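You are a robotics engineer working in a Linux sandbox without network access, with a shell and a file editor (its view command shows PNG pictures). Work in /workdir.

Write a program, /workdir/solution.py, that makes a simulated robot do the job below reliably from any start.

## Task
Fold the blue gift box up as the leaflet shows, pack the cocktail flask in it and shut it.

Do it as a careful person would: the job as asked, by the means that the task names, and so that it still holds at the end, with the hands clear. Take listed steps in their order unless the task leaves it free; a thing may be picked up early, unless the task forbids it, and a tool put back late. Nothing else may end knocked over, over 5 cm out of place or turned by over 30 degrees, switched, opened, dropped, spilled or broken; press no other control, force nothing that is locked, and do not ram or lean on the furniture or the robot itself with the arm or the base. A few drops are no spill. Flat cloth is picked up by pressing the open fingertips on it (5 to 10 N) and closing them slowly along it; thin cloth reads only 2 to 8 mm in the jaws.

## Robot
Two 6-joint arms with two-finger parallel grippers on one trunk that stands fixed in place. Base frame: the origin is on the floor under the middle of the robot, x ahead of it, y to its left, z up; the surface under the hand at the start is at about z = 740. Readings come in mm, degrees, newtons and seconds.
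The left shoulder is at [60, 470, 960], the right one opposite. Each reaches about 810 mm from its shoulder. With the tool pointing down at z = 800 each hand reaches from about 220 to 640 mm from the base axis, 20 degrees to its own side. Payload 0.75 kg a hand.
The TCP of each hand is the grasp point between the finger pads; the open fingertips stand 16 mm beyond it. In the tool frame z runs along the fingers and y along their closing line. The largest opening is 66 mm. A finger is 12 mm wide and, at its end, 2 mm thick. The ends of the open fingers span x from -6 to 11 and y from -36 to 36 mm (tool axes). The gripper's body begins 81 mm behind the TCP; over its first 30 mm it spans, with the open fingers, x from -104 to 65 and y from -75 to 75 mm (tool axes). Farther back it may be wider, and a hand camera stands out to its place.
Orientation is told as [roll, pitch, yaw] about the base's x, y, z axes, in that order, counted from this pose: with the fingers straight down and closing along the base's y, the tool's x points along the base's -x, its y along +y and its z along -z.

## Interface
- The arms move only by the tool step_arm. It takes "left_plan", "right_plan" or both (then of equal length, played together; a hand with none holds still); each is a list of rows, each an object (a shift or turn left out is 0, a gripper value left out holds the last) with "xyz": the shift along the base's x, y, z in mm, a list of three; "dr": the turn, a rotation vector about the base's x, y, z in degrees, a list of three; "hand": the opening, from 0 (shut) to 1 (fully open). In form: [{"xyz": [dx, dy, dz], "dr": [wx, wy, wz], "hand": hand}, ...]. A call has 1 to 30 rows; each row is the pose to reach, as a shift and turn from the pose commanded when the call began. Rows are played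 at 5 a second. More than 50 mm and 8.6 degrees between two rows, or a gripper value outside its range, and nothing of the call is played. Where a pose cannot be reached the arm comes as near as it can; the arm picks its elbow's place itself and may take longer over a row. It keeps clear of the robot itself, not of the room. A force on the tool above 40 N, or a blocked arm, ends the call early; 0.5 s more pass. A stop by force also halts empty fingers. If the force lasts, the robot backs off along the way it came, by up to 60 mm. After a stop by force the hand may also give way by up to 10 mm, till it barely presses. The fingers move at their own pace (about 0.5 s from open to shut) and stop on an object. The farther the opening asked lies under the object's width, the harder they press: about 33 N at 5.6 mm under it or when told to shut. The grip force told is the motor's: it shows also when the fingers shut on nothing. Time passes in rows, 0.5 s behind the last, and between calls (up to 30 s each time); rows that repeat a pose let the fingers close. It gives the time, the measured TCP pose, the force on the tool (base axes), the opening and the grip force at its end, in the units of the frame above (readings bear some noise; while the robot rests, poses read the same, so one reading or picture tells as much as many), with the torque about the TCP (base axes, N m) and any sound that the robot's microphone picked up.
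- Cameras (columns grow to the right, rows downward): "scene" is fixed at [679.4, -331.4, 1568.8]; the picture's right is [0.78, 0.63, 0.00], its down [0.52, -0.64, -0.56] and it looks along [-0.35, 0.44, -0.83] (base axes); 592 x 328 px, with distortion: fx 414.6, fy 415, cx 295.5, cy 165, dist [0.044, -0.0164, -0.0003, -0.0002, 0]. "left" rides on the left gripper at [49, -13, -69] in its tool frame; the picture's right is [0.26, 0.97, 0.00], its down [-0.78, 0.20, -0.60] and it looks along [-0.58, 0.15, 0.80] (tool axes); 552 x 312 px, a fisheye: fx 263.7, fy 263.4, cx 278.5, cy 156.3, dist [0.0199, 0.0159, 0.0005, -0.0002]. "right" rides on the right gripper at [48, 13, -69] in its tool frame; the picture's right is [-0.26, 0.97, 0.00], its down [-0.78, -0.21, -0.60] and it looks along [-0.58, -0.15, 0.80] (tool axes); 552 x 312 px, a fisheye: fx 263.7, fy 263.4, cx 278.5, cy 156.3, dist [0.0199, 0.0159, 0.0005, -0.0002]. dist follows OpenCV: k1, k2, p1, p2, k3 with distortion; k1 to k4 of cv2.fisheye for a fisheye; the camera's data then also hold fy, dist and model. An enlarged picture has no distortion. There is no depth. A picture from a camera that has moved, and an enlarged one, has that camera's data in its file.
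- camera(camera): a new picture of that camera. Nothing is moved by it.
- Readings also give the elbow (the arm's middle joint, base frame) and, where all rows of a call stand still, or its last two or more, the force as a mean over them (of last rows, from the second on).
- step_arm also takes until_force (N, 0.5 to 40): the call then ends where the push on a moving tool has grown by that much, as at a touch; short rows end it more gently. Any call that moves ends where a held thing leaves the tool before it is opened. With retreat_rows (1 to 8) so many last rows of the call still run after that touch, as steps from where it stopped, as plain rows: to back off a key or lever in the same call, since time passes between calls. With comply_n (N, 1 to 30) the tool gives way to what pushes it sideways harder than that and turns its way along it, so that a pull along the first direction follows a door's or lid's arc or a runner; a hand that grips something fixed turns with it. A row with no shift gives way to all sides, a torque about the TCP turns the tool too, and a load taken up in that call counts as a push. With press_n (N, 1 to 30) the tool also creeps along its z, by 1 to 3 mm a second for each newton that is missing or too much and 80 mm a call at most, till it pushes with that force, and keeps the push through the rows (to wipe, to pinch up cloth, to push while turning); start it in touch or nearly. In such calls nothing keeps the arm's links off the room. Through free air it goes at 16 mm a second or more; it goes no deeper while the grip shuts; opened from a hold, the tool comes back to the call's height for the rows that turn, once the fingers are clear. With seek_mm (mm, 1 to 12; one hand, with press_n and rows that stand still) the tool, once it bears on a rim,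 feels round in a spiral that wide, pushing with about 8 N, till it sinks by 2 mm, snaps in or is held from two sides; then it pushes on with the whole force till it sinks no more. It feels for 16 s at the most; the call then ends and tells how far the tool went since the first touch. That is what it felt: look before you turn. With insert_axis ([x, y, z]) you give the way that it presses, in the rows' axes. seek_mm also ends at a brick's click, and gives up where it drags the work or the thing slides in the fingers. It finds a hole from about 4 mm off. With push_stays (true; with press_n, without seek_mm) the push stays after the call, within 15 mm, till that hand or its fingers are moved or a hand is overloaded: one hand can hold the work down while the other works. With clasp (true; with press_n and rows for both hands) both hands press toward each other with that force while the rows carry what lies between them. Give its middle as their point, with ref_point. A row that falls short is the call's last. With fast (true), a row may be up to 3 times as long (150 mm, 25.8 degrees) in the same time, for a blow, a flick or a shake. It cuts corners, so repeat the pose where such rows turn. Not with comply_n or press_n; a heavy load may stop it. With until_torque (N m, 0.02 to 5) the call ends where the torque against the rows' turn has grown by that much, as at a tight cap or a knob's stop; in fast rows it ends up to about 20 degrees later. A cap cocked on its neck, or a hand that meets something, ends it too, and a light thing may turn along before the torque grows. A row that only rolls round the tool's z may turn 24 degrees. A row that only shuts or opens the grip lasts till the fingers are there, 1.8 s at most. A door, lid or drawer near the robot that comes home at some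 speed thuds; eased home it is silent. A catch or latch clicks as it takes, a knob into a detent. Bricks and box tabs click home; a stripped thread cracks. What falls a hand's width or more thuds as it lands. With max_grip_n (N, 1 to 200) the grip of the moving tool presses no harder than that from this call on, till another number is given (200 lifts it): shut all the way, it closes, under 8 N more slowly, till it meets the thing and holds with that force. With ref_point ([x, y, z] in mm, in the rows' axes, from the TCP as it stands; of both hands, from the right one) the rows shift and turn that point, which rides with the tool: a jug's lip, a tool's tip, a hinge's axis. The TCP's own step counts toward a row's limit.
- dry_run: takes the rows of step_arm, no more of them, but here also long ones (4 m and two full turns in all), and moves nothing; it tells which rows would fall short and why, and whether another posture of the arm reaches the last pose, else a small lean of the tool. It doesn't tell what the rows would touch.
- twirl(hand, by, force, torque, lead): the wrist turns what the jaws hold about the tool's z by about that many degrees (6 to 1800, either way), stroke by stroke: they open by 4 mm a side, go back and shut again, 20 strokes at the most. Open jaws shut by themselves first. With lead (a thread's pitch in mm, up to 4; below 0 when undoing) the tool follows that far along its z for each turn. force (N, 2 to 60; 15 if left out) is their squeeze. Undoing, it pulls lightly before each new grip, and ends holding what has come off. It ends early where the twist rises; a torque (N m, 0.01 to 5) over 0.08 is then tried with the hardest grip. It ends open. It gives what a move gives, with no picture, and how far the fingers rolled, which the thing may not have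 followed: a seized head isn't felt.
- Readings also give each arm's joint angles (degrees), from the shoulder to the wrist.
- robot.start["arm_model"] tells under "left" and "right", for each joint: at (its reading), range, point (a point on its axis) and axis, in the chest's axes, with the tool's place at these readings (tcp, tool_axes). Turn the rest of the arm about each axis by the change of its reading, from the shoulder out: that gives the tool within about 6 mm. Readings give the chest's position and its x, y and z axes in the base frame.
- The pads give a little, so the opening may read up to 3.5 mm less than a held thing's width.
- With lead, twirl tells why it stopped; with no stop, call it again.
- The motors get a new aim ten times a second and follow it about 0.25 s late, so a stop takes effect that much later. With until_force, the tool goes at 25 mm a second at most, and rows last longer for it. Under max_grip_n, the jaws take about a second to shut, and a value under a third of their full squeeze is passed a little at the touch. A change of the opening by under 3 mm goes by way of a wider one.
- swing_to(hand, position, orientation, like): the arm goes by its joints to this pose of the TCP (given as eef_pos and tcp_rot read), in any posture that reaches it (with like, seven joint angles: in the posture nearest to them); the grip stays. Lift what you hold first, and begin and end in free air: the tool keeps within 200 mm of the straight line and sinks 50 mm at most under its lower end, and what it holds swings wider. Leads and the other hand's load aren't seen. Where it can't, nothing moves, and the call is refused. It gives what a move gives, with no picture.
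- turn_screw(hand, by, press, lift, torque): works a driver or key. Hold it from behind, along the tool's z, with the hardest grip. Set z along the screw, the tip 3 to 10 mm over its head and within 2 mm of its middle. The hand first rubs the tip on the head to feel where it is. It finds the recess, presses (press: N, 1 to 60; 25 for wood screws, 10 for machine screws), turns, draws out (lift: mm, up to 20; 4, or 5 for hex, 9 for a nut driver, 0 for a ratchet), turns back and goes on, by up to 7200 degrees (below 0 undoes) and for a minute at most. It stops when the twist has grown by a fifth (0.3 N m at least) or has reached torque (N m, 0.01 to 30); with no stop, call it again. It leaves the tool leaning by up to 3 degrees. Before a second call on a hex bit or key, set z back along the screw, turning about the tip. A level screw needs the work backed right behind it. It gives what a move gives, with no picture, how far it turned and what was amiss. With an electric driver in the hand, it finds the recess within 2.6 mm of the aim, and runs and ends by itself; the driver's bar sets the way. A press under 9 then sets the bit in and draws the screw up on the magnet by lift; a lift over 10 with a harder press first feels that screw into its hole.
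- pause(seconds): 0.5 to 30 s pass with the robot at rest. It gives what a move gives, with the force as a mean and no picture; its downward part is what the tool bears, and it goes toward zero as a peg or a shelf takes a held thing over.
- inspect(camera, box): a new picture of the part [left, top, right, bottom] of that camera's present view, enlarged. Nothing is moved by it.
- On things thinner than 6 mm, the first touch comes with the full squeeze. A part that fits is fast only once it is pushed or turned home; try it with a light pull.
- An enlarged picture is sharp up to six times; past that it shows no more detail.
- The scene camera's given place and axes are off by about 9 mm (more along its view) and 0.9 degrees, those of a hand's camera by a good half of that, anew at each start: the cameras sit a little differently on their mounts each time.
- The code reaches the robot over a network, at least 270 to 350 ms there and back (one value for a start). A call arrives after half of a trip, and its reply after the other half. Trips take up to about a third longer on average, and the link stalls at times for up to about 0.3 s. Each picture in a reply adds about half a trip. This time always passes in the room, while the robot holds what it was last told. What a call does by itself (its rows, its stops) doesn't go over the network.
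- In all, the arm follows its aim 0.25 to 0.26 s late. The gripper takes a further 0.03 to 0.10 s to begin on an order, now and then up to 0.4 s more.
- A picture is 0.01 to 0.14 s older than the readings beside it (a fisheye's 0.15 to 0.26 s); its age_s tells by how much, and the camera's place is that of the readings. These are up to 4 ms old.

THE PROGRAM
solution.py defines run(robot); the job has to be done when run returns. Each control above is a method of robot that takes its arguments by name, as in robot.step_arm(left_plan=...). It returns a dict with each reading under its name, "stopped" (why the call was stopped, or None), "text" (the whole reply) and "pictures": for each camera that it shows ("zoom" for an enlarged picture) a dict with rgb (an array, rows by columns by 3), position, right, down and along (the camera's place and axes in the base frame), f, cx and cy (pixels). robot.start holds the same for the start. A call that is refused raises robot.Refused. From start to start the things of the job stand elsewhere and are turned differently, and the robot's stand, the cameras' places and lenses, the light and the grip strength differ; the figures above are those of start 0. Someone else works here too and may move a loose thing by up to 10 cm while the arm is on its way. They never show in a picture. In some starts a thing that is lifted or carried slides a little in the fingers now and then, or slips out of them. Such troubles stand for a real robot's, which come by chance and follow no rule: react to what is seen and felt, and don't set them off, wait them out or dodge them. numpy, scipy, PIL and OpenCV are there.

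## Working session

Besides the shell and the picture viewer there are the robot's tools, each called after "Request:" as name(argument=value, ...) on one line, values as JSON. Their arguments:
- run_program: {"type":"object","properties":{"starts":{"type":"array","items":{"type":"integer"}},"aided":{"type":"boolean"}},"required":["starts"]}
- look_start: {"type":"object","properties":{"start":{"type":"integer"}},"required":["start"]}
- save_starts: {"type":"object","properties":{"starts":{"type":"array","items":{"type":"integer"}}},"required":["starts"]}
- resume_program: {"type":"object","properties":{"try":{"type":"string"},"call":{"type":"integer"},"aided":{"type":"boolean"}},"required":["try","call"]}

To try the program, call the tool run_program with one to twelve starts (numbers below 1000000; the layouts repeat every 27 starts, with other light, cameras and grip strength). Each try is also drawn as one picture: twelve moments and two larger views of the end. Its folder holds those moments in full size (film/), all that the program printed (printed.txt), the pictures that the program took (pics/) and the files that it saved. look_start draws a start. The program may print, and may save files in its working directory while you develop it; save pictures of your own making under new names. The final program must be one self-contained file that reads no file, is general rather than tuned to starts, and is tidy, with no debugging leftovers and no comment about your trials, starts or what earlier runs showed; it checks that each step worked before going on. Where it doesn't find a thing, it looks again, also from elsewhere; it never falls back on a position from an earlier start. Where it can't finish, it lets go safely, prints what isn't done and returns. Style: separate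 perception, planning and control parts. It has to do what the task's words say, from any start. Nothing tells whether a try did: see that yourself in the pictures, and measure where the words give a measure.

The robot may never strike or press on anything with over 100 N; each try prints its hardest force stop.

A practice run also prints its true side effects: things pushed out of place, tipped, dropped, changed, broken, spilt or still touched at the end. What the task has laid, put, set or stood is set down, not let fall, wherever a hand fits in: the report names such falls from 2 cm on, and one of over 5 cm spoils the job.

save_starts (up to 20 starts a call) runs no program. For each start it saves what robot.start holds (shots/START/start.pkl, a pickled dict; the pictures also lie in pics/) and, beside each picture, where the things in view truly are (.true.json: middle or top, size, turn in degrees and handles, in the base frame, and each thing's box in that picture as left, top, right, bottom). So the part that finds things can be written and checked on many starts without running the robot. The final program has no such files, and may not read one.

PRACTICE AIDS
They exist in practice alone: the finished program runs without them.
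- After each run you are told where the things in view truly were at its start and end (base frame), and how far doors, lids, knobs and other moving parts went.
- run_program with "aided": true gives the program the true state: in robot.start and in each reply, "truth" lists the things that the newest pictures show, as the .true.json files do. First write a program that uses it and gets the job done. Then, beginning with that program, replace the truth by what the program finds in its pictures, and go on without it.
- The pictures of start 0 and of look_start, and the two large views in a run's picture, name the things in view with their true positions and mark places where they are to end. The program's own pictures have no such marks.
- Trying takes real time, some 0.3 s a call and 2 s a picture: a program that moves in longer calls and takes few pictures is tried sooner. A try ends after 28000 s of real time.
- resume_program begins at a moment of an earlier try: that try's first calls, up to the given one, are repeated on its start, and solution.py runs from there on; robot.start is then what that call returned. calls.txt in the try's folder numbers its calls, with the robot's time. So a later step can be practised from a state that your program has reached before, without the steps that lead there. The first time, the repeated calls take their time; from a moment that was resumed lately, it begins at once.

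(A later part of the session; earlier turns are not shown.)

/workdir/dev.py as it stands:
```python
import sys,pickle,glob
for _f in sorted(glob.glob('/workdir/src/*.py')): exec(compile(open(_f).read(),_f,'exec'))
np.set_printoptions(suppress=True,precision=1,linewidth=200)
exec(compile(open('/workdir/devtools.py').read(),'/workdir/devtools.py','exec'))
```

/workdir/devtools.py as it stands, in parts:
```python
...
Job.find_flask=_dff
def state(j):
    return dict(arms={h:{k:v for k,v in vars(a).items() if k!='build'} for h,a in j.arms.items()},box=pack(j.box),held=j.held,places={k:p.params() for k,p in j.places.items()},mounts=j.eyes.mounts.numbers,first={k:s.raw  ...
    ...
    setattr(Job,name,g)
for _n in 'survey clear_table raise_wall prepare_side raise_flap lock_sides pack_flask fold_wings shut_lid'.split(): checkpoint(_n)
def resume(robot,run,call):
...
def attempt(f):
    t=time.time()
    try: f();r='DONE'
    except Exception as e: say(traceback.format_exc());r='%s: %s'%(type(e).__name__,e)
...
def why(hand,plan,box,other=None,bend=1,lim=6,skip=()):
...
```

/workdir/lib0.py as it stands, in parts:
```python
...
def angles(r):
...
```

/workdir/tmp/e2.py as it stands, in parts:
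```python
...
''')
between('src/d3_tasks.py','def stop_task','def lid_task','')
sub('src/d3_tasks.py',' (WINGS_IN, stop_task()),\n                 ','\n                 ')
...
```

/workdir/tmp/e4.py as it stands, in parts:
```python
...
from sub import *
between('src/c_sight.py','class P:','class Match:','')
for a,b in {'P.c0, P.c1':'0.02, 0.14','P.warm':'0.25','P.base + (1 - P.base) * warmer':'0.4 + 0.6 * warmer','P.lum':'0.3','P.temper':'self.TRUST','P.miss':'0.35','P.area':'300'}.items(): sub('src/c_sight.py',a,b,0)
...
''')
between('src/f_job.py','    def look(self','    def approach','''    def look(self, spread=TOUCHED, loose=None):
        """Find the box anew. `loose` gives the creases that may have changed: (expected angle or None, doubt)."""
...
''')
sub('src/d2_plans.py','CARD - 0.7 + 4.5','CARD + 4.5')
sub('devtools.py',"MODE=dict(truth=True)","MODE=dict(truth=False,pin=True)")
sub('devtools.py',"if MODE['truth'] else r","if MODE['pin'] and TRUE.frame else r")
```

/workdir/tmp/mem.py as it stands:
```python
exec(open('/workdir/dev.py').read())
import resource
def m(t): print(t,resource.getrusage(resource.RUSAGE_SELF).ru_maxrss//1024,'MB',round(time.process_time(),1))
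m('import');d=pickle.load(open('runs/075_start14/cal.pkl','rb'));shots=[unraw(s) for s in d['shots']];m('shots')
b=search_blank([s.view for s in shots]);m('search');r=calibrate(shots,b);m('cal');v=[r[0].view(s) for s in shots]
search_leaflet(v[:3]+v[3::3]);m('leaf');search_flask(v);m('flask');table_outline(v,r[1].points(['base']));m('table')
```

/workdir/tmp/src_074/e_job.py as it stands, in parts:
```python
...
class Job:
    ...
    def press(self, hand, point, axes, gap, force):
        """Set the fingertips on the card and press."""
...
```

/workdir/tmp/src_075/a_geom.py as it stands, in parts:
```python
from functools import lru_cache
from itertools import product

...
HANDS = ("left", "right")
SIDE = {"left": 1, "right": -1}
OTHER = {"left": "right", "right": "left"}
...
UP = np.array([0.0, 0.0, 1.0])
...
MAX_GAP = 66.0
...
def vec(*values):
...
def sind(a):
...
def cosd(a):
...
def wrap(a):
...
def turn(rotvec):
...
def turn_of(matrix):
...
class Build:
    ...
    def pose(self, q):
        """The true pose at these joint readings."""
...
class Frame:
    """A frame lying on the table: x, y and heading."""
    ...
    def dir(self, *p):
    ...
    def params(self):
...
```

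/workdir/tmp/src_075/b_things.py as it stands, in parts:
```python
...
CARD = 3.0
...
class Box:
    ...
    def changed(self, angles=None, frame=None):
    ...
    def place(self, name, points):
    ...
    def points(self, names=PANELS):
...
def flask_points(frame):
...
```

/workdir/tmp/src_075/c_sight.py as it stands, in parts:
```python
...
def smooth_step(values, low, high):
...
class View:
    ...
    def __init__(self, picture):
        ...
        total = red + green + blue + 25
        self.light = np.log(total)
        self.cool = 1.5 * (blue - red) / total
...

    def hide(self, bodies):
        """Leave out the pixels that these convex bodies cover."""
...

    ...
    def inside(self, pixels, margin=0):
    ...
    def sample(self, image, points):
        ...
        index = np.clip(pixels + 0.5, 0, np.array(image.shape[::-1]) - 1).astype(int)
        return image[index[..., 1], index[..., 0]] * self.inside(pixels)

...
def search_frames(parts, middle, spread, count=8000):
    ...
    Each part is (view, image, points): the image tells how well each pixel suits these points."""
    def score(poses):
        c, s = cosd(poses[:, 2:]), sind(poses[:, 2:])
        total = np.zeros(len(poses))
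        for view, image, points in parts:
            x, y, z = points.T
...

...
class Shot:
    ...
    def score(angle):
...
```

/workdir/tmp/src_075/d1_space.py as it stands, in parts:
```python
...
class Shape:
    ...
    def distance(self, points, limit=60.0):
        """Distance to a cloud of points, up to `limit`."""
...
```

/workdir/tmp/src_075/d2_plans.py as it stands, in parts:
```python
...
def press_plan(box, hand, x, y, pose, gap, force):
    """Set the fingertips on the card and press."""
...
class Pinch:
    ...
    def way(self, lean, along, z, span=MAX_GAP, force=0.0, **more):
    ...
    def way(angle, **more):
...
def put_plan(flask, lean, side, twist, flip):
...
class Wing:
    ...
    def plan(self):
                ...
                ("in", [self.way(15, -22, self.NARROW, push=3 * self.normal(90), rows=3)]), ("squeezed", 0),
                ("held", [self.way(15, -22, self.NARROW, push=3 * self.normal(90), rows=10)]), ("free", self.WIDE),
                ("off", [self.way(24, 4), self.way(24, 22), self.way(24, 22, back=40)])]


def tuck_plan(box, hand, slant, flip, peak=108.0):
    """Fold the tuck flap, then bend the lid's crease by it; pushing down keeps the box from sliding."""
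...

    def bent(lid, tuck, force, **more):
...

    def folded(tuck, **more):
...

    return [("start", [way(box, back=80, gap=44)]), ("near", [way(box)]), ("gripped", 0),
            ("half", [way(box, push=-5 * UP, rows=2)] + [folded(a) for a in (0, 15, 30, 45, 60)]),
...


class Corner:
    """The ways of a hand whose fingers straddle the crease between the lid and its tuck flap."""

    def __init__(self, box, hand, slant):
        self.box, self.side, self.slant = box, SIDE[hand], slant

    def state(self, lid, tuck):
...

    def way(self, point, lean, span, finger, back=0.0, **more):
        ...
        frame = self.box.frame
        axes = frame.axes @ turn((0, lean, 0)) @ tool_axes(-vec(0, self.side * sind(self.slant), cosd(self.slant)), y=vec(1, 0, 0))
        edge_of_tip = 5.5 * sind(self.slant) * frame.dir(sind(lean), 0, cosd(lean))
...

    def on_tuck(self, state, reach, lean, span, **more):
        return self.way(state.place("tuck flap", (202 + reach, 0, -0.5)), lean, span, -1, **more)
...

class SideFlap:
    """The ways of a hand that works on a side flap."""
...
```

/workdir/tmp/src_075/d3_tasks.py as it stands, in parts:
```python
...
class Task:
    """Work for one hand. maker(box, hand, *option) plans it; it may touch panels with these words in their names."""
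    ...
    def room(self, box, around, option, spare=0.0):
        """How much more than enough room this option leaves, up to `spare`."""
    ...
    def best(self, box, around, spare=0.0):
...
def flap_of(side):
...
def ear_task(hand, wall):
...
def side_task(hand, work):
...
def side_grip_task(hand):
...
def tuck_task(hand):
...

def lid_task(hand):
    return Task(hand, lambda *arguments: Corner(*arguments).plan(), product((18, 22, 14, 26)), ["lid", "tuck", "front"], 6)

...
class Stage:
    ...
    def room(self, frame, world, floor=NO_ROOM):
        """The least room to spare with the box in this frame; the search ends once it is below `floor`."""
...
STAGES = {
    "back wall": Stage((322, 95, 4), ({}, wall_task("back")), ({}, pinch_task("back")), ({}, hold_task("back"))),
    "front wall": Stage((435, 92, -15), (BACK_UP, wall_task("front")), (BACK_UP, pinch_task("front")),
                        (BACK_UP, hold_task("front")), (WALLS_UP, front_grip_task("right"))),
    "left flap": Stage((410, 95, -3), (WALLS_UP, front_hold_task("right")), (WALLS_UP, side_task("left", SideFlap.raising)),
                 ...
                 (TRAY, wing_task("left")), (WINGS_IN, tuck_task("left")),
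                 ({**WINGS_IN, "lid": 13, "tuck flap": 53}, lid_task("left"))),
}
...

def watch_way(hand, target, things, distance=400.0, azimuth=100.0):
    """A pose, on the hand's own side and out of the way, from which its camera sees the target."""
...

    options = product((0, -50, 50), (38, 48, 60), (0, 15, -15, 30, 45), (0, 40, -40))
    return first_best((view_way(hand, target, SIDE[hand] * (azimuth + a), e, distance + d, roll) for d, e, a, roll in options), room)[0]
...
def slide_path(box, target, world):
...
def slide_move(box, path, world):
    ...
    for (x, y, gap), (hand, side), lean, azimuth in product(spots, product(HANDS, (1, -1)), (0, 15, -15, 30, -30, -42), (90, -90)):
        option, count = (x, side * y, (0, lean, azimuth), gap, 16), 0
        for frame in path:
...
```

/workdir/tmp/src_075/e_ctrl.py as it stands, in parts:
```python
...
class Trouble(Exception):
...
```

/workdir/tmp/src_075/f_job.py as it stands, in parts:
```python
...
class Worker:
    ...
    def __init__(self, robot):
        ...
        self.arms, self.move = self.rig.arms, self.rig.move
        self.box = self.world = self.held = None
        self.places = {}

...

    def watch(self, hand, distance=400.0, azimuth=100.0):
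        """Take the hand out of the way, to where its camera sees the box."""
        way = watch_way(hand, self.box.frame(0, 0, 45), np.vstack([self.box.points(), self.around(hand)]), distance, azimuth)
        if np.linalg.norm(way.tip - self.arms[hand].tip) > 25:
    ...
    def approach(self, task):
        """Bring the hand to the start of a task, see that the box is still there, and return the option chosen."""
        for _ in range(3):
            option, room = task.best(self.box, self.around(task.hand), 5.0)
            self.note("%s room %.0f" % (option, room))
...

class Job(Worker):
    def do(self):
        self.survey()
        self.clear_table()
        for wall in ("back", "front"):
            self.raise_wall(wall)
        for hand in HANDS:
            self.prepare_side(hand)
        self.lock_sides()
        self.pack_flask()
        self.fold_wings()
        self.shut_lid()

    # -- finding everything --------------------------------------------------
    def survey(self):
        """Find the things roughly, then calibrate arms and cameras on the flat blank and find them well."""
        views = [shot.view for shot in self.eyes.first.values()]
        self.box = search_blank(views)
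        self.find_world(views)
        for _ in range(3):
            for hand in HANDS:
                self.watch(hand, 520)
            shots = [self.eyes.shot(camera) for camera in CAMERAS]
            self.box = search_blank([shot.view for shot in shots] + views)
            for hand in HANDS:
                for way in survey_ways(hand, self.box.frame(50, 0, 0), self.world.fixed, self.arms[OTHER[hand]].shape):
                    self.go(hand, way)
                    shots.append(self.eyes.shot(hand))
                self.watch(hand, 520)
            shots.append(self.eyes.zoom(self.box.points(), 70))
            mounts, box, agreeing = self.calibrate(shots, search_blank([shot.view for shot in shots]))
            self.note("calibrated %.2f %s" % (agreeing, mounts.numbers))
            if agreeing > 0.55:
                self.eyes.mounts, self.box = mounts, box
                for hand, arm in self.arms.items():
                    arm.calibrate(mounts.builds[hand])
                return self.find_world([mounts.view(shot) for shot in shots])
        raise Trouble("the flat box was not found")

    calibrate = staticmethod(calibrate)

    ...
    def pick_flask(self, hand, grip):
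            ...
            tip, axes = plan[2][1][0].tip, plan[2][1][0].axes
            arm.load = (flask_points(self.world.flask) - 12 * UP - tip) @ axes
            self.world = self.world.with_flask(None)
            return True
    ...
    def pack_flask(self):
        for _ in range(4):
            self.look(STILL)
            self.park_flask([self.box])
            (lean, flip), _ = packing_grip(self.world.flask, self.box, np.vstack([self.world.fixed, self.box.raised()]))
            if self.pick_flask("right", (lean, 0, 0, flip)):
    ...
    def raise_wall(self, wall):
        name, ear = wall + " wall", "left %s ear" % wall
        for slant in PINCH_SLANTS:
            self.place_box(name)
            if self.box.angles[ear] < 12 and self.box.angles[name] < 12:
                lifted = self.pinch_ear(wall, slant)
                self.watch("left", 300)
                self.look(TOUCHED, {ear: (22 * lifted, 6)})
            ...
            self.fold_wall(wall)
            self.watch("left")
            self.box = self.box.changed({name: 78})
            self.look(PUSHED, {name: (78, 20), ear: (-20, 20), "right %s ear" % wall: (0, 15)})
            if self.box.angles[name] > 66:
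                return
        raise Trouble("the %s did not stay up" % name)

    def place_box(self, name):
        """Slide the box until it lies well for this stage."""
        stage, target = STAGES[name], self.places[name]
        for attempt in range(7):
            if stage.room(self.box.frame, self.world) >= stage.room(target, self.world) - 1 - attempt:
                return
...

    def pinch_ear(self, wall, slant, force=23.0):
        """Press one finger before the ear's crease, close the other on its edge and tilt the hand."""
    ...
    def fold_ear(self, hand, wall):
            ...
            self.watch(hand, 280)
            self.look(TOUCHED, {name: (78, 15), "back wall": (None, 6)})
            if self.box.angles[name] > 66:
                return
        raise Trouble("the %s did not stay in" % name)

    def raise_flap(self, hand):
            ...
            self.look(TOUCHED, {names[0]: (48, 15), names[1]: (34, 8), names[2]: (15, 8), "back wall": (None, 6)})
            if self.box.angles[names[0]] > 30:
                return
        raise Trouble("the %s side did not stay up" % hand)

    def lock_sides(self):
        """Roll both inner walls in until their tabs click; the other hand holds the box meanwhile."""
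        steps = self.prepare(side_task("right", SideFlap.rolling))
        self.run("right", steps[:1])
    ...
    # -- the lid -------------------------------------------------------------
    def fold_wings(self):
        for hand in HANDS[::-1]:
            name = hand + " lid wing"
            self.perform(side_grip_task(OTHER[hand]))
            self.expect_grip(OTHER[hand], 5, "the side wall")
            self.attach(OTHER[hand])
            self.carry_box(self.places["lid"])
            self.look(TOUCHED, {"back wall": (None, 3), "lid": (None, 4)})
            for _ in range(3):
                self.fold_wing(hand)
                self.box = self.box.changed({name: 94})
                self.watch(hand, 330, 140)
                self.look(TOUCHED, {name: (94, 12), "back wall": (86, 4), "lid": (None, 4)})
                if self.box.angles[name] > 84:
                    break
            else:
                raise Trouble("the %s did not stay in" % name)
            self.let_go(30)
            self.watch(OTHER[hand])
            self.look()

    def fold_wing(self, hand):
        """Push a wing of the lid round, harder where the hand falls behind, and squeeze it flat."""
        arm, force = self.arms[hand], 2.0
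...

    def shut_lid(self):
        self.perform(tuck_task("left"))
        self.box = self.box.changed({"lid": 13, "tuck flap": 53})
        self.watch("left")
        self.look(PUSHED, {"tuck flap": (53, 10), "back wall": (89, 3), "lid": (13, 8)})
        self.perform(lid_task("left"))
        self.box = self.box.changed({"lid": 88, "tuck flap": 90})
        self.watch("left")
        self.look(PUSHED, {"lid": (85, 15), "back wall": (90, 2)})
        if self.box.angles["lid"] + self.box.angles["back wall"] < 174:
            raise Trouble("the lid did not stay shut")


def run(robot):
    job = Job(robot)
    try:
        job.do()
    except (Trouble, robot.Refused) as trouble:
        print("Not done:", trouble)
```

```bash
cd /workdir && cp -r src tmp/src_076 && cat > tmp/e1.py <<'E'
exec(open('/workdir/tmp/sub.py').read())
f='src/c_sight.py'
between(f,"        self.light = np.log(total)","    def hide",'''        cool, tinted = 1.5 * (blue - red) / total, (green - red) / np.maximum(blue - red, 1)
        level = total / np.percentile(total, 92)
        bright = smooth_step(level, 0.30, 0.42)
        wood = np.median(np.r_[cool[(cool < -0.1) & (bright > 0.5)], -0.2])
        card = smooth_step(cool, 0.10, 0.20) * smooth_step(tinted, 0.12, 0.25) * smooth_step(tinted, 0.85, 0.75)
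        turquoise = smooth_step((green - red) / total, 0.10, 0.15) * smooth_step(tinted, 0.8, 0.95) * bright
        table = smooth_step(cool, 0.4 * wood, 0.6 * wood) * smooth_step(level, 0.22, 0.3)
        pale = bright * smooth_step(cool, 0.12, 0.07) * (1 - table)
        self.card, self.turquoise, self.table, self.pale = np.array([card, turquoise, table, pale], "f2")
        self.coarse = cv2.resize((card - table).astype("f4"), None, fx=0.5, fy=0.5, interpolation=cv2.INTER_AREA)
        self.free = np.ones(total.shape, np.uint8)
        self.layers = np.dstack([np.log(total), 2.5 * cool, 1 - np.maximum.reduce([table, pale, turquoise]), self.free]).astype("f4")

    @property
    def evidence(self):
        return self.card - self.table

''')
sub(f,"return image[index[..., 1], index[..., 0]] * self.inside(pixels)","return image[index[..., 1], index[..., 0]].astype(\"f4\") * self.inside(pixels)")
sub(f,'''    def score(poses):
        c, s =''','''    def score(poses):
        if len(poses) > 1000:
            return np.r_[score(poses[:1000]), score(poses[1000:])]
        c, s =''')

f='src/d2_plans.py'
between(f,'''                ("held", [self.way(15, -22''',"def tuck_plan",'''                ("held", [self.way(15, -22, self.NARROW, rest=True, rows=10)]), ("free", self.NARROW + 2),
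                ("out", [self.way(16, -2, self.NARROW + 2, rows=8), self.way(16, 6, self.NARROW + 2, rows=2)]),
                ("off", [self.way(16, 22, self.NARROW + 2), self.way(16, 22, self.NARROW + 2, back=40)])]


''')
between(f,'''    return [("start", [way(box, back=80, gap=44)])''',"class Corner",'''    now = vec(box.angles["lid"], box.angles["tuck flap"])
    return [("start", [way(box, back=80 - now.sum() / 3, gap=44)]), ("near", [way(box)]), ("gripped", 0),
            ("half", [way(box, push=-5 * UP, rows=2)] + [bent(*angles, 9) for angles in np.linspace(now, (-5, 60), 5)]),
            ("folded", [folded(a) for a in np.linspace(72, peak, 4)] + [folded(peak, rows=70)]),
            ("back", [folded(90), folded(72), bent(2, 58, 10)]),
            ("bent", [bent(12, 52, 10), bent(21, 47, 9), bent(29, 43, 7), bent(29, 43, 7, rows=2)]),
            ("eased", [bent(20, 52, 3), bent(10, 60, 0)]), ("free", 26), ("off", [bent(10, 60, 0, back=50)])]


''')
between(f,'''    def __init__(self, box, hand, slant):
        self.box, self.side, self.slant''',"    def state",'''    TUCK, REACH, BEFORE_RIM, INSIDE = 108.0, 37.0, 58.0, 71.0

    def __init__(self, box, hand, slant):
        self.box, self.side, self.slant = box, SIDE[hand], slant
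        self.lid = box.angles["lid"] + box.angles["back wall"] - 90
        self.formed = max(self.lid + 10, 23)
        ends = [self.state(0, self.TUCK).place(name, (202 + d, 0, -0.5))
                for name, d in (("lid", 2 - self.REACH), ("tuck flap", self.REACH))]
        chord = box.frame.axes.T @ (ends[0] - ends[1])
        self.span, self.slope = np.linalg.norm(chord), np.degrees(np.arctan2(-chord[2], chord[0]))

''')
between(f,"    def on_tuck(self, state","class SideFlap",'''    def on_tuck(self, state, **more):
        point = state.place("tuck flap", (202 + self.REACH, 0, -0.5))
        return self.way(point, self.slope - self.formed, self.span, -1, **more)

    def forming(self):
        """The front finger folds the tuck flap down until the rear finger meets the lid."""
        def pushed(part, force):
            angle = self.box.angles["tuck flap"] + part ** 0.7 * (self.TUCK - self.box.angles["tuck flap"])
            return self.on_tuck(self.state(self.lid + part * (self.formed - self.lid), angle), push=-force * UP)

        return [("start", [self.on_tuck(self.box, back=45, gap=self.span)]), ("near", [self.on_tuck(self.box, back=6)]),
                ("down", [pushed(0.05, 1), pushed(0.27, 2), pushed(0.55, 2.5)]), ("formed", [pushed(0.82, 2.5), pushed(1, 2.5)])]

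    def turning(self, tip, axes, lid):
        """From this pose the hand turns with the lid about its crease."""
        hinge, count = self.box.place("lid", (102, 0, CARD / 2)), int(abs(lid - self.lid) / 7) + 1
        turns = [turn(self.box.frame.dir(0, self.lid - angle, 0)) for angle in np.linspace(self.lid, lid, count + 1)[1:]]
        return [Way(hinge + turned @ (tip - hinge), turned @ axes, push=-2 * UP) for turned in turns]

    def pressing(self, span):
        """The front finger leaves the tuck flap and the rear finger presses the lid shut."""
        def pressed(lid, lean, force, **more):
            point = self.state(lid, 0).place("lid", (204 - self.REACH, 0, -0.5))
            return self.way(point, lean, span, 1, push=-force * UP, **more)

        return [("loose", [pressed(74, -18, 4), pressed(78, -2, 5)]), ("shut", [pressed(84, 8, 6), pressed(90, 10, 9, rows=3)]),
                ("held", [pressed(90, 10, 9, rest=True, rows=28)]),
                ("off", [pressed(87, 10, 0, rows=3), pressed(87, 10, 0, back=70)])]

    def plan(self):
        steps = self.forming()
        formed, last = Corner(self.state(self.formed, self.TUCK), "left", self.slant), steps[-1][1][-1]
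        return steps + [("turned", formed.turning(last.tip, last.axes, self.INSIDE)[1::2])] + self.pressing(self.span)


''')
sub(f,'''    def __init__(self, box, hand, slant):
        self.box, self.side, self.slant = box, SIDE[hand], slant
''','''    def __init__(self, box, slant):
        self.box, self.slant = box, slant
''')
sub(f,'''"""The ways of a hand whose fingers straddle''','''"""The ways of the left hand as its fingers straddle''')
sub(f,'vec(0, self.side * sind(self.slant), cosd(self.slant))','vec(0, sind(self.slant), cosd(self.slant))')
sub(f,'self.TUCK), "left", self.slant)','self.TUCK), self.slant)')
f='src/d3_tasks.py'
sub(f,'''def lid_task(hand):
    return Task(hand, lambda *arguments: Corner(*arguments).plan(),''','''def lid_task():
    return Task("left", lambda box, hand, slant: Corner(box, slant).plan(),''')
sub(f,'lid_task("left")','lid_task()')
sub(f,"def watch_way(hand, target, things, distance=400.0, azimuth=100.0):","def watch_way(hand, target, things, distance=400.0, azimuth=100.0, elevation=38.0):")
sub(f,"(0, -50, 50), (38, 48, 60),","(0, -50, 50), elevation + vec(0, 10, 22),")
sub(f,"(0, lean, azimuth), gap, 16), 0","(0, lean, azimuth), gap, 13), 0")

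f='src/f_job.py'
sub(f,"        self.box = self.world = self.held = None\n        self.places = {}","        self.box = self.world = self.held = self.picked = None\n        self.places, self.drag_force = {}, 11.0")
sub(f,"def watch(self, hand, distance=400.0, azimuth=100.0):","def watch(self, hand, distance=400.0, azimuth=100.0, elevation=38.0, aim=(0, 0, 45)):")
sub(f,"way = watch_way(hand, self.box.frame(0, 0, 45), np.vstack([self.box.points(), self.around(hand)]), distance, azimuth)",
      "things = np.vstack([self.box.points(), self.around(hand)])\n        way = watch_way(hand, self.box.frame(*aim), things, distance, azimuth, elevation)")
between(f,"class Job(Worker):","    # -- finding everything",'''class Job(Worker):
    def stages(self):
        """The parts of the job: what each does, how, and which creases it may change."""
        def wall(name):
            return ("raise the %s wall" % name, partial(self.raise_wall, name),
                    [name + " wall"] + ["%s %s ear" % (hand, name) for hand in HANDS])

        def side(hand):
            return ("fold in the %s ears and raise that side" % hand, partial(self.prepare_side, hand),
                    ["%s %s ear" % (hand, name) for name in ("front", "back")] + list(flap_of(hand)[:3]))

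        return [("find the things", self.survey, []), ("clear the table", self.clear_table, []),
                wall("back"), wall("front"), side("left"), side("right"),
                ("lock the right wall", self.lock_right, flap_of("right")[:3]),
                ("lock the left wall", self.lock_left, flap_of("left")[:3]),
                ("pack the flask", self.pack_flask, []),
                ("fold in the wings of the lid", self.fold_wings, [hand + " lid wing" for hand in HANDS]),
                ("shut the lid", self.shut_lid, ["lid", "tuck flap"])]

    def do(self):
        """Work through the stages, each up to three times; gives what is left undone, and why."""
        stages = self.stages()
        for number, (_, stage, creases) in enumerate(stages):
            for attempt in range(3):
                try:
                    if attempt:
                        self.start_over(creases)
                    stage()
                    break
                except (Trouble, self.rig.robot.Refused) as trouble:
                    reason = str(trouble)
                    self.note("TROUBLE %s" % reason)
                    self.release()
            else:
                return "%s (%s)" % ("; ".join(name for name, _, _ in stages[number:]), reason)
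        return None

    def release(self):
        """Lay the flask back if a hand has it, let go of the box and draw both hands away."""
        self.held = None
        for hand, arm in self.arms.items():
            with suppress(Trouble, self.rig.robot.Refused):
                if arm.load is not None:
                    self.put_flask(hand, put_plan(*self.picked), self.picked[0])
                elif self.box and arm.shape.distance(self.box.points()) < 25:
                    arm.restart(arm.command if arm.sure else None)
                    self.move({hand: Way(*arm.pose, push=2 * UP, rest=True, rows=2)})
                    self.rig.grip(hand, min(arm.gap + 22, MAX_GAP))
                    self.back_off(hand, 70)

    def start_over(self, creases):
        """See how the box has come to lie after a stage went wrong."""
        if self.world and self.places:
            for hand in HANDS:
                self.watch(hand)
            self.look(PUSHED, dict.fromkeys(creases, (None, 25)))

''')
sub(f,'''            arm.load = (flask_points(self.world.flask) - 12 * UP - tip) @ axes
''','''            arm.load, self.picked = (flask_points(self.world.flask) - 12 * UP - tip) @ axes, (self.world.flask, *grip)
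''')
between(f,"        for slant in PINCH_SLANTS:\n            self.place_box","            if self.box.angles[ear] < 12 and",'''        for slant in PINCH_SLANTS:
            if self.box.angles[name] > 66:
                return
            self.place_box(name)
''')
sub(f,'''(0, 15)})
            if self.box.angles[name] > 66:
                return
''','''(0, 15)})
''')
between(f,"        for attempt in range(7):\n            if stage.room","    def pinch_ear",'''        for attempt in range(9):
            if stage.room(self.box.frame, self.world) >= stage.room(target, self.world) - 1 - attempt:
                return
            path = slide_path(self.box, target, self.world)
            hand, option, count = slide_move(self.box, path, self.world)
            if hand is None:
                break
            self.watch(OTHER[hand], 520)
            slid = self.slide(hand, option, path[:count])
            expected = self.box.points()
            self.watch(hand)
            self.look(PUSHED)
            if slid and np.linalg.norm(self.box.points() - expected, axis=1).mean() > 60:
                self.drag_force = min(self.drag_force + 3, 17)
        raise Trouble("the box could not be slid to a good place")

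    def slide(self, hand, option, path):
        """Press two fingertips on the card and take the box along; True if the hand went all the way."""
        arm, push, slid = self.arms[hand], -self.drag_force * UP, False
        self.perform(Task(hand, press_plan, [option], enough=0))
        if np.abs(wrap(self.box.frame.params() - path[0].params())).max() < 15:
            ways = [press_plan(self.box.changed(frame=frame), hand, *option)[-1][1][0] for frame in path[1:]]
            slid = self.move({hand: [Way(vec(*way.tip[:2], arm.tip[2]), way.axes, push=push) for way in ways]}, step=15)
            self.note("dragged %.0f" % self.drag_force, hand)
            if slid:
                self.rig.insist(hand, vec(*arm.goal[0][:2], arm.tip[2]), arm.goal[1], push=push, most=14)
                self.move({hand: Way(*arm.pose, push=-3 * UP, rest=True, rows=3)})
            else:
                self.drag_force = max(self.drag_force - 4, 3)
            reached = np.argmin([np.abs(turn_of(way.axes @ arm.pose[1].T)).max() + np.linalg.norm(way.tip - arm.tip) for way in ways])
            self.box = self.box.changed(frame=path[reached + 1])
            self.note("slid to %s" % self.box.frame.params(), hand)
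        self.back_off(hand)
        return slid

''')
sub(f,'''        for _ in range(3):
            self.perform(ear_task(hand, wall))''','''        for _ in range(4):
            if self.box.angles[name] > 66:
                return
            self.perform(ear_task(hand, wall))''')
sub(f,'''"back wall": (None, 6)})
            if self.box.angles[name] > 66:
                return
''','''"back wall": (None, 6)})
''')
sub(f,'''        for _ in range(3):
            steps = self.prepare(side_task(hand, SideFlap.raising))''','''        for _ in range(4):
            if self.box.angles[names[0]] > 30:
                return
            steps = self.prepare(side_task(hand, SideFlap.raising))''')
sub(f,'''            if self.box.angles[names[0]] > 30:
                return
        raise''','''        raise''')
between(f,"    def lock_sides(self):",'''        steps = self.prepare(side_task("right"''','''    def take_side_wall(self, hand):
        """Grip a locked side wall from above."""
        self.perform(side_grip_task(hand))
        self.expect_grip(hand, 5, "the side wall")
        self.attach(hand)

    def lock_right(self):
        """Roll the right inner wall in while the left hand holds the back wall upright."""
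        if not self.held:
            self.take_front_wall("left", self.places["right flap"])
''')
sub(f,'''        self.watch("left")
        self.attach("right")
        self.look(TOUCHED, {"back wall": (87, 3), "lid": (None, 4)})
        self.carry_box(self.places["left roll"])''','''        self.watch("left")
        self.attach("right")
        self.look(TOUCHED, {"back wall": (87, 3), "lid": (None, 4)})

    def lock_left(self):
        """Roll the left inner wall in while the right hand holds the locked wall."""
        if not self.held:
            self.take_side_wall("right")
        self.carry_box(self.places["left roll"])''')
between(f,"    def fold_wings(self):","    def fold_wing(self",'''    def fold_wings(self):
        """Fold each wing in while the other hand holds the box by its side wall."""
        for hand in HANDS[::-1]:
            name = hand + " lid wing"
            for _ in range(4):
                if self.box.angles[name] > 87:
                    break
                if not self.held:
                    self.take_side_wall(OTHER[hand])
                    self.carry_box(self.places["lid"])
                    self.look(TOUCHED, {"back wall": (None, 3), "lid": (None, 4)})
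                self.fold_wing(hand)
                self.box = self.box.changed({name: 94})
                self.watch(hand, 330, 140, aim=(30, SIDE[hand] * 30, 105))
                self.look(TOUCHED, {name: (94, 12), "back wall": (86, 4), "lid": (None, 4)})
            if self.box.angles[name] < 83:
                raise Trouble("the %s did not stay in" % name)
            if self.held:
                self.let_go(30)
                self.watch(OTHER[hand])
                self.look()

''')
between(f,"    def shut_lid(self):",None,'''    def shut_lid(self):
        if not self.lid_is_shut():
            self.fold_tuck()
            self.lead_tuck_in()
            self.watch("left")
            self.look(PUSHED, {"lid": (85, 15), "back wall": (90, 2)})
        if not self.lid_is_shut():
            raise Trouble("the lid did not stay shut")

    def lid_is_shut(self):
        return self.box.angles["lid"] + self.box.angles["back wall"] > 174

    def fold_tuck(self):
        self.perform(tuck_task("left"))
        self.box = self.box.changed({"lid": 11, "tuck flap": 58})
        self.watch("left")
        self.watch("right", 300, 95, 22, (0, -30, 95))
        self.look(PUSHED, {"tuck flap": (58, 10), "back wall": (90, 2), "lid": (11, 8)})

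    def lead_tuck_in(self):
        """Take the corner of lid and tuck flap in the jaws, turn it until the flap is behind the front wall, and press."""
        arm, (slant,) = self.arms["left"], self.approach(lid_task())

        def seen(lid, tuck):
            self.look(TOUCHED, {"lid": (lid - 1, 5), "tuck flap": (tuck, 10), "back wall": (91, 1)})
            return Corner(self.box, slant)

        def turn_to(lid):
            for ways in np.array_split(corner.turning(*arm.goal, lid), 1 + int(abs(lid - corner.lid) / 20)):
                self.run("left", [("turned", list(ways))])
                if np.linalg.norm(ways[-1].tip - arm.tip) > 10:
                    raise Trouble("the lid is blocked")

        corner = Corner(self.box, slant)
        span = corner.span
        self.run("left", corner.forming())
        corner = seen(corner.formed, Corner.TUCK - 3)
        turn_to(Corner.BEFORE_RIM)
        corner = seen(Corner.BEFORE_RIM, self.box.angles["tuck flap"])
        for _ in range(2):
            if self.box.angles["tuck flap"] < 102:
                span -= np.clip((106 - self.box.angles["tuck flap"]) / 3, 4, 8)
                self.run("left", [("squeezed", span)])
                corner = seen(corner.lid, 105)
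        if self.box.angles["tuck flap"] < 94:
            turn_to(35)
            self.box = self.box.changed({"lid": 30, "tuck flap": 60})
            raise Trouble("the tuck flap slipped out of the fingers")
        turn_to(Corner.INSIDE)
        self.run("left", corner.pressing(span))
        self.box = self.box.changed({"lid": 88, "tuck flap": 90})


def run(robot):
    undone = Job(robot).do()
    if undone:
        print("Not done:", undone)
''')
sub('src/a_geom.py','from itertools','from contextlib import suppress\nfrom functools import partial\nfrom itertools')
sub('devtools.py','lock_sides','lock_right lock_left')
sub('devtools.py',"try: f();r='DONE'","try: r=f() or 'DONE'")
E
python3 tmp/e1.py; head -14 src/a_geom.py; grep -n 'def wrap' -A3 src/a_geom.py; grep -n '"lid",' src/b_things.py | head -3;  OMP_NUM_THREADS=1 python3 tmp/mem.py | tr '\n' ';'; sed -n '41,70p' mock.py | cut -c1-220; python3 mock.py 9 | tail -5
```

```text
from functools import lru_cache
from contextlib import suppress
from functools import partial
from itertools import product

import numpy as np
import cv2
from scipy.ndimage import map_coordinates
from scipy.optimize import least_squares
from scipy.spatial.distance import cdist
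from scipy.spatial.transform import Rotation

# ----------------------------------------------------------------------------
# Geometry and kinematics (mm; angles in degrees unless they are joint angles)
50:def wrap(a):
51-    return (a + 180.0) % 360.0 - 180.0
52-
53-
49:        "tuck flap": Panel("lid", (202, 0), (1, 0), 44.7, mirrored(
61:        add("lid wing", "lid", 164, 77.3, 41.2, wing)
import 96 MB 0.4;shots 236 MB 0.9;search 253 MB 5.6;cal 253 MB 8.5;leaf 253 MB 10.7;flask 258 MB 12.1;table 259 MB 12.1;    def setbox(s,p,ang={}):
        s.ang={**getattr(s,'ang',{}),**ang};s.start['truth']=[dict(name='blue gift box',centre=[p[0],p[1],741],yaw=p[2]-90,tilt=0)]+[dict(name='blue gift box '+k,now=v) for k,v in s.ang.items()]
    def pause(s,seconds): s.t+=seconds;return s.reply()
    def camera(s,camera,**k):
        r=s.reply();r['pictures']={camera:s.start['pictures'][camera],'zoom':s.start['pictures'][camera]};return r
    inspect=camera
if __name__=='__main__':
    st=int(sys.argv[1]);d='/tmp/mock_start%d'%st;os.system('rm -rf '+d);os.makedirs(d,exist_ok=True);os.chdir(d)
    m=Mock(st);truth=m.start['truth'];LEAF=pickle.load(open('/workdir/tmp/leaf.pkl','rb'));m.reply0=m.reply
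    def rep():
        r=m.reply0();r['truth']=[];return r
    m.reply=rep;j=Job(m);B=tbox();TRUE.frame=None;TRUE.angles={}
    Job.calibrate=staticmethod(lambda shots,box:(Mounts(),B,1.0))
    def fw(j,views):
        f=TRUE.flask;ff=Frame(*f['centre'][:2],f['yaw']);turned=LEAF[st][2]>-70
        j.world=World(np.array([[[120,146]],[[800,-424]],[[800,620]],[[120,620]]] if turned else [[[190,-480]],[[800,-480]],[[800,620]],[[190,620]]],'f4'),Frame(*LEAF[st]),ff)
    Job.find_world=fw;Job.expect_grip=lambda *a:0;Job.has_flask=lambda *a:True;Job.flask_is_packed=lambda j:True
    _p=Job.pinch_ear;Job.pinch_ear=lambda *a:_p(*a) or True
    _r=Worker.run
    def run_(j,hand,steps):
        _r(j,hand,steps);names=[n for n,_ in steps]
        if 'gripped' in names: j.arms[hand].gap=max(j.arms[hand].gap,2)
        if 'shut' in names: j.rig.clicks+=1
        if 'drawn' in names and j.world.flask and hand=='left' and j.box.angles['back wall']<5: f=j.world.flask;j.world=j.world.with_flask(Frame(f.origin[0]-35,f.origin[1]+25,f.heading-45))
    Worker.run=run_
    attempt(j.do);print('MOCK %d: %d calls %.0f s'%(st,m.n,m.t))
clear_table clear the table; raise the back wall; raise the front wall; fold in the left ears and raise that side; fold in the right ears and raise that side; lock the right wall; lock the left wall; pack the flask; fold in the wings of the lid; shut the lid (the flask could not be brought to a good place) 16 s real
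MOCK 9: 379 calls 732 s
```

```bash
cd /workdir && python3 - <<'E'
exec(open('/workdir/tmp/sub.py').read())
sub('src/a_geom.py','from functools import lru_cache\nfrom contextlib import suppress\nfrom functools import partial\n','from contextlib import suppress\nfrom functools import lru_cache, partial\n')
E
grep -n 'TROUBLE\|==' /tmp/mock_start9/log.txt | cut -c1-150 | head; sed -n 1,16p /tmp/mock_start9/log.txt | cut -c1-170; grep -n 'Panel("back wall"' src/b_things.py | cut -c1-120
```

```text
1:== survey call 0 t=0
3:== clear_table call 46 t=94
95:156 TROUBLE the flask could not be brought to a good place  
96:== clear_table call 158 t=309
188:268 TROUBLE the flask could not be brought to a good place  
189:== clear_table call 269 t=521
281:379 TROUBLE the flask could not be brought to a good place  
== survey call 0 t=0
46 calibrated 1.00 [0. 0. 0. 0. 0. 0. 0. 0. 0. 0. 0. 0. 0. 0. 0. 0. 0. 0. 0. 0. 0. 0. 0. 0. 0. 0. 0. 0. 0. 0. 0. 0. 0. 0. 0. 0. 0. 0. 0. 0.]  
== clear_table call 46 t=94
46 places [array([322.,  95.,   4.]), array([445.,  77., -15.]), array([410.,  95.,  -3.]), array([405.,  70.,   0.]), array([400.,  85.,   0.]), array([445.,  55.,   3.]
47 flask at [ 482. -138. -127.]  
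48 start r [ 152. -247.   81.] e[-0.  -0.  -0.2] 0.0 F[0. 0. 0.] g66.0 
49 near r [ 154. -245.   34.] e[0. 0. 0.] 0.0 F[0. 0. 0.] g66.0 
50 down r [ 160. -238.    8.] e[-0.1 -0.  -0.1] 0.0 F[0. 0. 0.] g66.0 
51 gripped r [ 160. -238.    8.] e[-0.1 -0.  -0.1] 0.0 F[0. 0. 0.] g0.0 
52 up r [ 160. -238.   88.] e[-0.1 -0.1 -0.1] 0.0 F[0. 0. 0.] g0.0 
54 down r [ 198. -265.    6.] e[-0.2 -0.1 -0.2] 0.0 F[0. 0. 0.] g0.0 
55 free r [ 198. -265.    6.] e[-0.2 -0.1 -0.2] 0.0 F[0. 0. 0.] g66.0 
56 up r [ 199. -265.   78.] e[-0.1 -0.  -0.1] 0.0 F[0. 0. 0.] g66.0 
58 flask at [ 520. -160.  214.]  
59 start r [ 188. -271.   81.] e[-0.  -0.  -0.1] 0.0 F[0. 0. 0.] g66.0 
60 near r [ 190. -270.   34.] e[-0.  -0.  -0.1] 0.0 F[0. 0. 0.] g66.0 
48:        "lid": Panel("back wall", (102.6, 0), (1, 0), 99.4, mirrored([(102.6, 77.3), (202, 77.3)])),
```

```bash
cd /workdir && sed -n '/^class Stage/,/^class World/p' src/d3_tasks.py | tail -42; sed -n '/^def packing_grip/,/^def find_relay/p' src/d3_tasks.py; cat > tmp/r1.py <<'E'
exec(open('/workdir/dev.py').read())
st=STAGES['lid']
for x in (425,435,445,455):
    print(x,[(t.hand[0],(lambda r:(r[0],round(r[1])))(t.best(Box(Frame(x,55,3),a),np.zeros((1,3)),5))) for a,t in st.work])
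a,t=st.work[-1];b=Box(Frame(435,55,3),a);why('left',t.plan(b,t.best(b,np.zeros((1,3)),5)[0]),b,skip=('lid','tuck','front'))
a,t=st.work[-2];b=Box(Frame(435,55,3),a);why('left',t.plan(b,t.best(b,np.zeros((1,3)),5)[0]),b,skip=('lid','tuck'))
E
python3 tmp/r1.py
```

```text
    def room(self, frame, world, floor=NO_ROOM):
        """The least room to spare with the box in this frame; the search ends once it is below `floor`."""
        room = world.room_for(Box(frame, self.work[0][0]))
        for angles, task in self.work:
            if room < floor:
                break
            room = min(room, task.best(Box(frame, angles), world.points)[1])
        return room

    def find_place(self, world, misses=()):
        """A near place that leaves enough room, also when it is missed by each of `misses`."""
        shifts = np.array(list(product(np.arange(-90, 91, 10), np.arange(-105, 106, 15), np.arange(-30, 31, 5))))
        costs = 0.07 * np.linalg.norm(shifts * (1, 1, 3), axis=1)
        best, most = self.place, NO_ROOM
        for i in np.argsort(costs):
            room = 0.0
            for miss in [(0, 0, 0), *misses]:
                if room - costs[i] > most:
                    room = min(room, self.room(Frame(*(self.place + shifts[i] + miss)), world, most + costs[i]))
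            if room - costs[i] > most:
                best, most = self.place + shifts[i], room - costs[i]
        return Frame(*best)


STAGES = {
    "back wall": Stage((322, 95, 4), ({}, wall_task("back")), ({}, pinch_task("back")), ({}, hold_task("back"))),
    "front wall": Stage((435, 92, -15), (BACK_UP, wall_task("front")), (BACK_UP, pinch_task("front")),
                        (BACK_UP, hold_task("front")), (WALLS_UP, front_grip_task("right"))),
    "left flap": Stage((410, 95, -3), (WALLS_UP, front_hold_task("right")), (WALLS_UP, side_task("left", SideFlap.raising)),
                       (WALLS_UP, ear_task("left", "front")), (WALLS_UP, ear_task("left", "back")),
                       (LEFT_UP, front_grip_task("left"))),
    "right flap": Stage((405, 70, 0), (LEFT_UP, front_hold_task("left")), (LEFT_UP, ear_task("right", "back")),
                        (LEFT_UP, ear_task("right", "front")), (LEFT_UP, side_task("right", SideFlap.raising)),
                        (BOTH_UP, side_task("right", SideFlap.rolling)), (BOTH_UP, draw_task("left"))),
    "left roll": Stage((400, 85, 0), (RIGHT_DONE, side_grip_task("right")), (RIGHT_DONE, side_task("left", SideFlap.rolling))),
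    "lid": Stage((435, 55, 3), (TRAY, side_grip_task("left")), (TRAY, side_grip_task("right")), (TRAY, wing_task("right")),
                 (TRAY, wing_task("left")), (WINGS_IN, tuck_task("left")),
                 ({**WINGS_IN, "lid": 13, "tuck flap": 53}, lid_task())),
}


class World:
def packing_grip(flask, box, things):
    """The best (lean, flip) for the right hand to take the flask and lay it in the box, and its room to spare."""
    lid = box.raised(without=["wall", "ear"])

    def room(option):
        pick, pack = plan_room("right", pick_plan(flask, option[0], 0, 0, option[1]), things), pack_plan(box, *option)
        return (pick if pick < 0 else min(pick, plan_room("right", pack, []), plan_room("right", pack[:1], lid))) - 7

    return first_best(product((20, -20, 30, -30, 10, -10), (0, 180)), room)


def ground_of(boxes):
    return np.vstack([box.points()[::2] for box in boxes])[:, :2]


def flask_margin(flask, ground):
    return cdist(flask_points(flask)[::2, :2], ground).min()


def flask_places(near, world):
    """Frames on the table, the nearest first."""
    spots = grid(np.arange(240, 640, 20), np.arange(-400, 200, 20), 0)[:, :2]
    spots = spots[cdist(spots, world.fixed[:, :2]).min(1) > 90]
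    for x, y in spots[np.argsort(np.linalg.norm(spots - near[:2], axis=1))]:
        if world.support([(x, y, 0)]) > 45:
            away = np.degrees(np.arctan2(y - shoulder_of("right")[1], x - shoulder_of("right")[0]))
            for heading in (0, 180, -20, 160, 20, 200, -45, 135):
                frame = Frame(x, y, away + heading)
                if world.support(flask_points(frame)[::4]) > 14:
                    yield frame


def find_parking(grip, ground, margin, tray, world):
    """A place for the flask, a margin off this ground, where the right hand can take it again beside the tray."""
    things = np.vstack([world.fixed, tray.raised()])
    for frame in flask_places(world.flask.origin, world):
        if (cdist([frame.origin[:2]], ground).min() > margin + 20 and flask_margin(frame, ground) > margin
                and plan_room("right", put_plan(frame, *grip), world.fixed) >= 4
                and all(packing_grip(Frame(*(frame.params() + miss)), tray, things)[1] >= 0 for miss in ((8, 8, 6), (8, 8, -6)))):
            return frame
    return None


def find_relay(grip, world):
425 [('l', ((-19, 0), 5)), ('r', ((-19, 0), 5)), ('r', ((50, 90), 5)), ('l', ((50, 90), 5)), ('l', ((18, -1), -9)), ('l', ((18,), 5))]
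435 [('l', ((-19, 0), 5)), ('r', ((-19, 0), 5)), ('r', ((50, 90), 5)), ('l', ((50, 90), 5)), ('l', ((24, -1), -1)), ('l', ((18,), 5))]
445 [('l', ((-19, 0), 5)), ('r', ((-19, 0), 5)), ('r', ((50, 90), 5)), ('l', ((50, 90), 5)), ('l', ((24, -1), 1)), ('l', ((18,), 5))]
455 [('l', ((-19, 0), 5)), ('r', ((-19, 0), 5)), ('r', ((50, 90), 5)), ('l', ((50, 90), 5)), ('l', ((24, -1), 1)), ('l', ((22,), 1))]
   folded {'fw': 4, 'lfe': 6, 'low': 4, 'lwt': 3, 'liw': 3} 
   folded {'fw': 4, 'lfe': 6, 'low': 4, 'lwt': 3, 'liw': 3} 
   bent {'rob': 1} 
   bent {'rob': 1} 
```

```bash
cd /workdir && python3 - <<'E'
exec(open('/workdir/tmp/sub.py').read())
sub('src/d2_plans.py','[bent(12, 52, 10), bent(21, 47, 9), bent(29, 43, 7), bent(29, 43, 7, rows=2)]','[bent(12, 51, 10), bent(21, 44, 9), bent(29, 38, 7), bent(29, 38, 7, rows=2)]')
sub('src/d2_plans.py','[bent(20, 52, 3), bent(10, 60, 0)]), ("free", 26), ("off", [bent(10, 60, 0, back=50)])','[bent(20, 48, 3), bent(10, 58, 0)]), ("free", 26), ("off", [bent(10, 58, 0, back=48)])')
sub('src/d3_tasks.py','''                and all(packing_grip(Frame(*(frame.params() + miss)), tray, things)[1] >= 0 for miss in ((8, 8, 6), (8, 8, -6)))):''',
'''                and np.abs(flask_points(frame) - flask_points(world.flask)).max() > 15
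                and all(packing_grip(Frame(*(frame.params() + miss)), tray, things)[1] >= 0 for miss in PARKING_MISSES)):''')
sub('src/d3_tasks.py','def find_parking(','PARKING_MISSES = ((8, 8, 6), (8, 8, -6), (0, 0, 0), (-4, -4, 0))\n\n\ndef find_parking(')
E
python3 tmp/r1.py | head -3; for s in 9 2; do python3 mock.py $s | tail -2 | cut -c1-200; grep 'TROUBLE\|places' /tmp/mock_start$s/log.txt | cut -c1-200; done; sed -n '/== shut_lid/,$p' /tmp/mock_start9/log.txt | sed 's/ F\[[^]]*\]//;s/ e\[[^]]*\]//' | cut -c1-60 | tail -14 | tr '\n' ';'
```

```text
425 [('l', ((-19, 0), 5)), ('r', ((-19, 0), 5)), ('r', ((50, 90), 5)), ('l', ((50, 90), 5)), ('l', ((24, -1), 1)), ('l', ((18,), 5))]
435 [('l', ((-19, 0), 5)), ('r', ((-19, 0), 5)), ('r', ((50, 90), 5)), ('l', ((50, 90), 5)), ('l', ((24, -1), 1)), ('l', ((18,), 5))]
445 [('l', ((-19, 0), 5)), ('r', ((-19, 0), 5)), ('r', ((50, 90), 5)), ('l', ((50, 90), 5)), ('l', ((24, -1), 1)), ('l', ((18,), 5))]
shut_lid DONE 14 s real
MOCK 9: 344 calls 799 s
46 places [array([322.,  95.,   4.]), array([445.,  77., -15.]), array([410.,  95.,  -3.]), array([405.,  70.,   0.]), array([400.,  85.,   0.]), array([435.,  55.,   3.])]  
shut_lid DONE 27 s real
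MOCK 2: 364 calls 865 s
47 places [array([322., 110.,   9.]), array([445.,  77., -15.]), array([400.,  80.,   2.]), array([405.,  70.,   0.]), array([400.,  85.,   0.]), array([435.,  55.,   3.])]  
329 off l [-22.  32. 171.] 0.0 g26.0 ;331 (18,) room 5  ;333 start l [ 30.  14. 205.] 0.0 g45.6 ;334 near l [ 23.   2. 168.] 0.0 g45.6 ;335 down l [  7.   2. 130.] 0.7 g45.6 ;336 formed l [  5.   2. 114.] 0.7 g45.6 ;337 turned l [-14.   2.  98.] 0.5 g45.6 ;338 turned l [-26.   2.  77.] 0.6 g45.6 ;339 turned l [-30.   2.  59.] 0.5 g45.6 ;340 loose l [-37.   4.  61.] 1.2 g45.6 ;341 shut l [-39.   8.  45.] 2.2 g45.6 ;342 held l [-39.   8.  45.] 2.2 g45.6 ;343 off l [-24.  22. 129.] 0.0 g45.6 ;END DONE;
```

```bash
cd /workdir && cat > tmp/s1.py <<'E'
# compact per-start summary: python3 tmp/s1.py RUN
import sys,glob,re
for d in sorted(glob.glob('/workdir/runs/%s_start*'%sys.argv[1]),key=lambda s:int(s.split('start')[1])):
    t=open(d+'/log.txt').read();out=[]
    for part in t.split('== ')[1:]:
        name=part.split()[0];n=lambda p:len(re.findall(p,part));o=''
        if name=='clear_table' or name=='pack_flask': o='g%d'%n(r'\d gripped')+('n%d'%n(r'\d drawn') if n(r'\d drawn') else '')
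        if name.startswith('raise_wall'): o='s%dp%df%d'%(n(r'\d dragged'),n(r'\d down l'),n(r'\d over'))
        if name.startswith('prepare'): o='a%d'%n(' room ')
        if name.startswith('raise_flap'): o='t%d'%n('tipped')
        if name.startswith('lock'): o='r%d'%n(r'\d rock')
        if name.startswith('fold_w'): o='w%d'%n(r'\d squeezed')
        if name.startswith('shut'): o='q%d'%n(r'\d squeezed')
        if n('passed its limit'): o+='!%d'%n('passed its limit')
        if n('agreeing'): o+='?%s'%min(re.findall(r'agreeing 0(\.\d+)',part))
        e=[max(map(abs,map(float,m.split()))) for m in re.findall(r'LOOK \w+ \[([^\]]*)\] (?:[a-z]+[+-]| )',part)]
        if e and max(e)>2: o+='E%.0f'%max(e)
        for m in re.findall(r'TROUBLE (.*?)  ',part): o+=' <%s>'%m[:44]
        if o: out.append(''.join(w[0] for w in name.split('_'))+':'+o)
    print(d.split('start')[1],' '.join(out),'|',(re.findall('END (.{0,20})',t) or ['-'])[0])
E
python3 tmp/s1.py 076; grep -h 'packed' runs/076_start*/log.txt | cut -c1-40 | tr '\n' ';'; echo; grep -h 'FLASK' runs/076_start*/log.txt | sed 's/.*err//' | awk '{gsub(/[][]/,"");if ($1>3||$1<-3||$2>3||$2<-3||$3>3||$3<-3) printf "%s;",$0}' | cut -c1-400
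```

```text
0 ct:g1 rwb:s4p1f1!3 rwf:s1p1f1 psl:a3 rfl:t1 psr:a3 rfr:t1 ls:r4?.69 pf:g1 fw:w2 sl:q0 | Trouble: the lid did
2 ct:g0n1 rwb:s2p1f1 rwf:s1p1f1 psl:a3 rfl:t1 psr:a3 rfr:t1 ls:r6E3 pf:g1 fw:w3 | Trouble: the right l
4 ct:g2 rwb:s2p1f1 rwf:s2p1f1 psl:a3 rfl:t1 psr:a3 rfr:t1 ls:r8 pf:g1 fw:w2 sl:q0 | DONE
5 ct:g0 rwb:s7p0f0!7?.12 | Trouble: the box cou
7 ct:g0 rwb:s5p1f1!3 rwf:s1p1f1 psl:a3 rfl:t1 psr:a3 rfr:t1 ls:r6?.05E4 pf:g1 fw:w2E4 sl:q0 | Trouble: the lid did
9 ct:g1 rwb:s0p1f1 rwf:s2p1f1!1 psl:a3 rfl:t1 psr:a3 rfr:t1 ls:r4 pf:g1 fw:w2 sl:q0 | Trouble: the lid did
10 ct:g2 rwb:s3p1f1 rwf:s1p1f1 psl:a3 rfl:t1 psr:a3 rfr:t1 ls:r5E2 pf:g1 fw:w3 sl:q0 | DONE
14  | -
16 ct:g1 rwb:s0p1f1 rwf:s4p1f1!3 psl:a3 rfl:t1 psr:a3 rfr:t1 ls:r4 pf:g1 fw:w3 | Trouble: the right l
18 ct:g1 rwb:s1p1f1 rwf:s2p1f1 psl:a3 rfl:t1 psr:a3 rfr:t1 ls:r6 pf:g1 fw:w3 sl:q0 | Trouble: the lid did
22 ct:g1 rwb:s1p1f1 rwf:s1p1f1 psl:a3 rfl:t1 psr:a3 rfr:t1 ls:r6E2 pf:g1 fw:w3 | Trouble: the right l
25 ct:g2n1 rwb:s2p1f1 rwf:s2p1f1!1 psl:a3 rfl:t1 psr:a3 rfr:t1 ls:r6E2 pf:g2n3 fw:w3 | Trouble: the right l
448 packed [36.3 63.2 23. ] 1.00  ;444 packed [35.5 69.2 23. ] 1.00  ;433 packed [35.3 63.3 23. ] 0.96  ;411 packed [33.8 63.3 23. ] 1.00  ;408 packed [32.2 62.7 23. ] 1.00  ;397 packed [36.6 63.2 23. ] 0.95  ;453 packed [53.8 63.8 23. ] 0.00  ;539 packed [36.  66.5 23. ] 0.95  ;486 packed [37.3 65.  23. ] 1.00  ;450 packed [33.6 63.7 23. ] 1.00  ;395 packed [36.1 65.4 23. ] 0.93  ;
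 -1.3  3.1  0.1  ; -4.  -2.   1.2  ; 3.9 1.4 0.9  ;  3.6  1.1 -2.2  ;  0.7  3.2 -3.4  ; -4.2  1.3  1.1  ;
```

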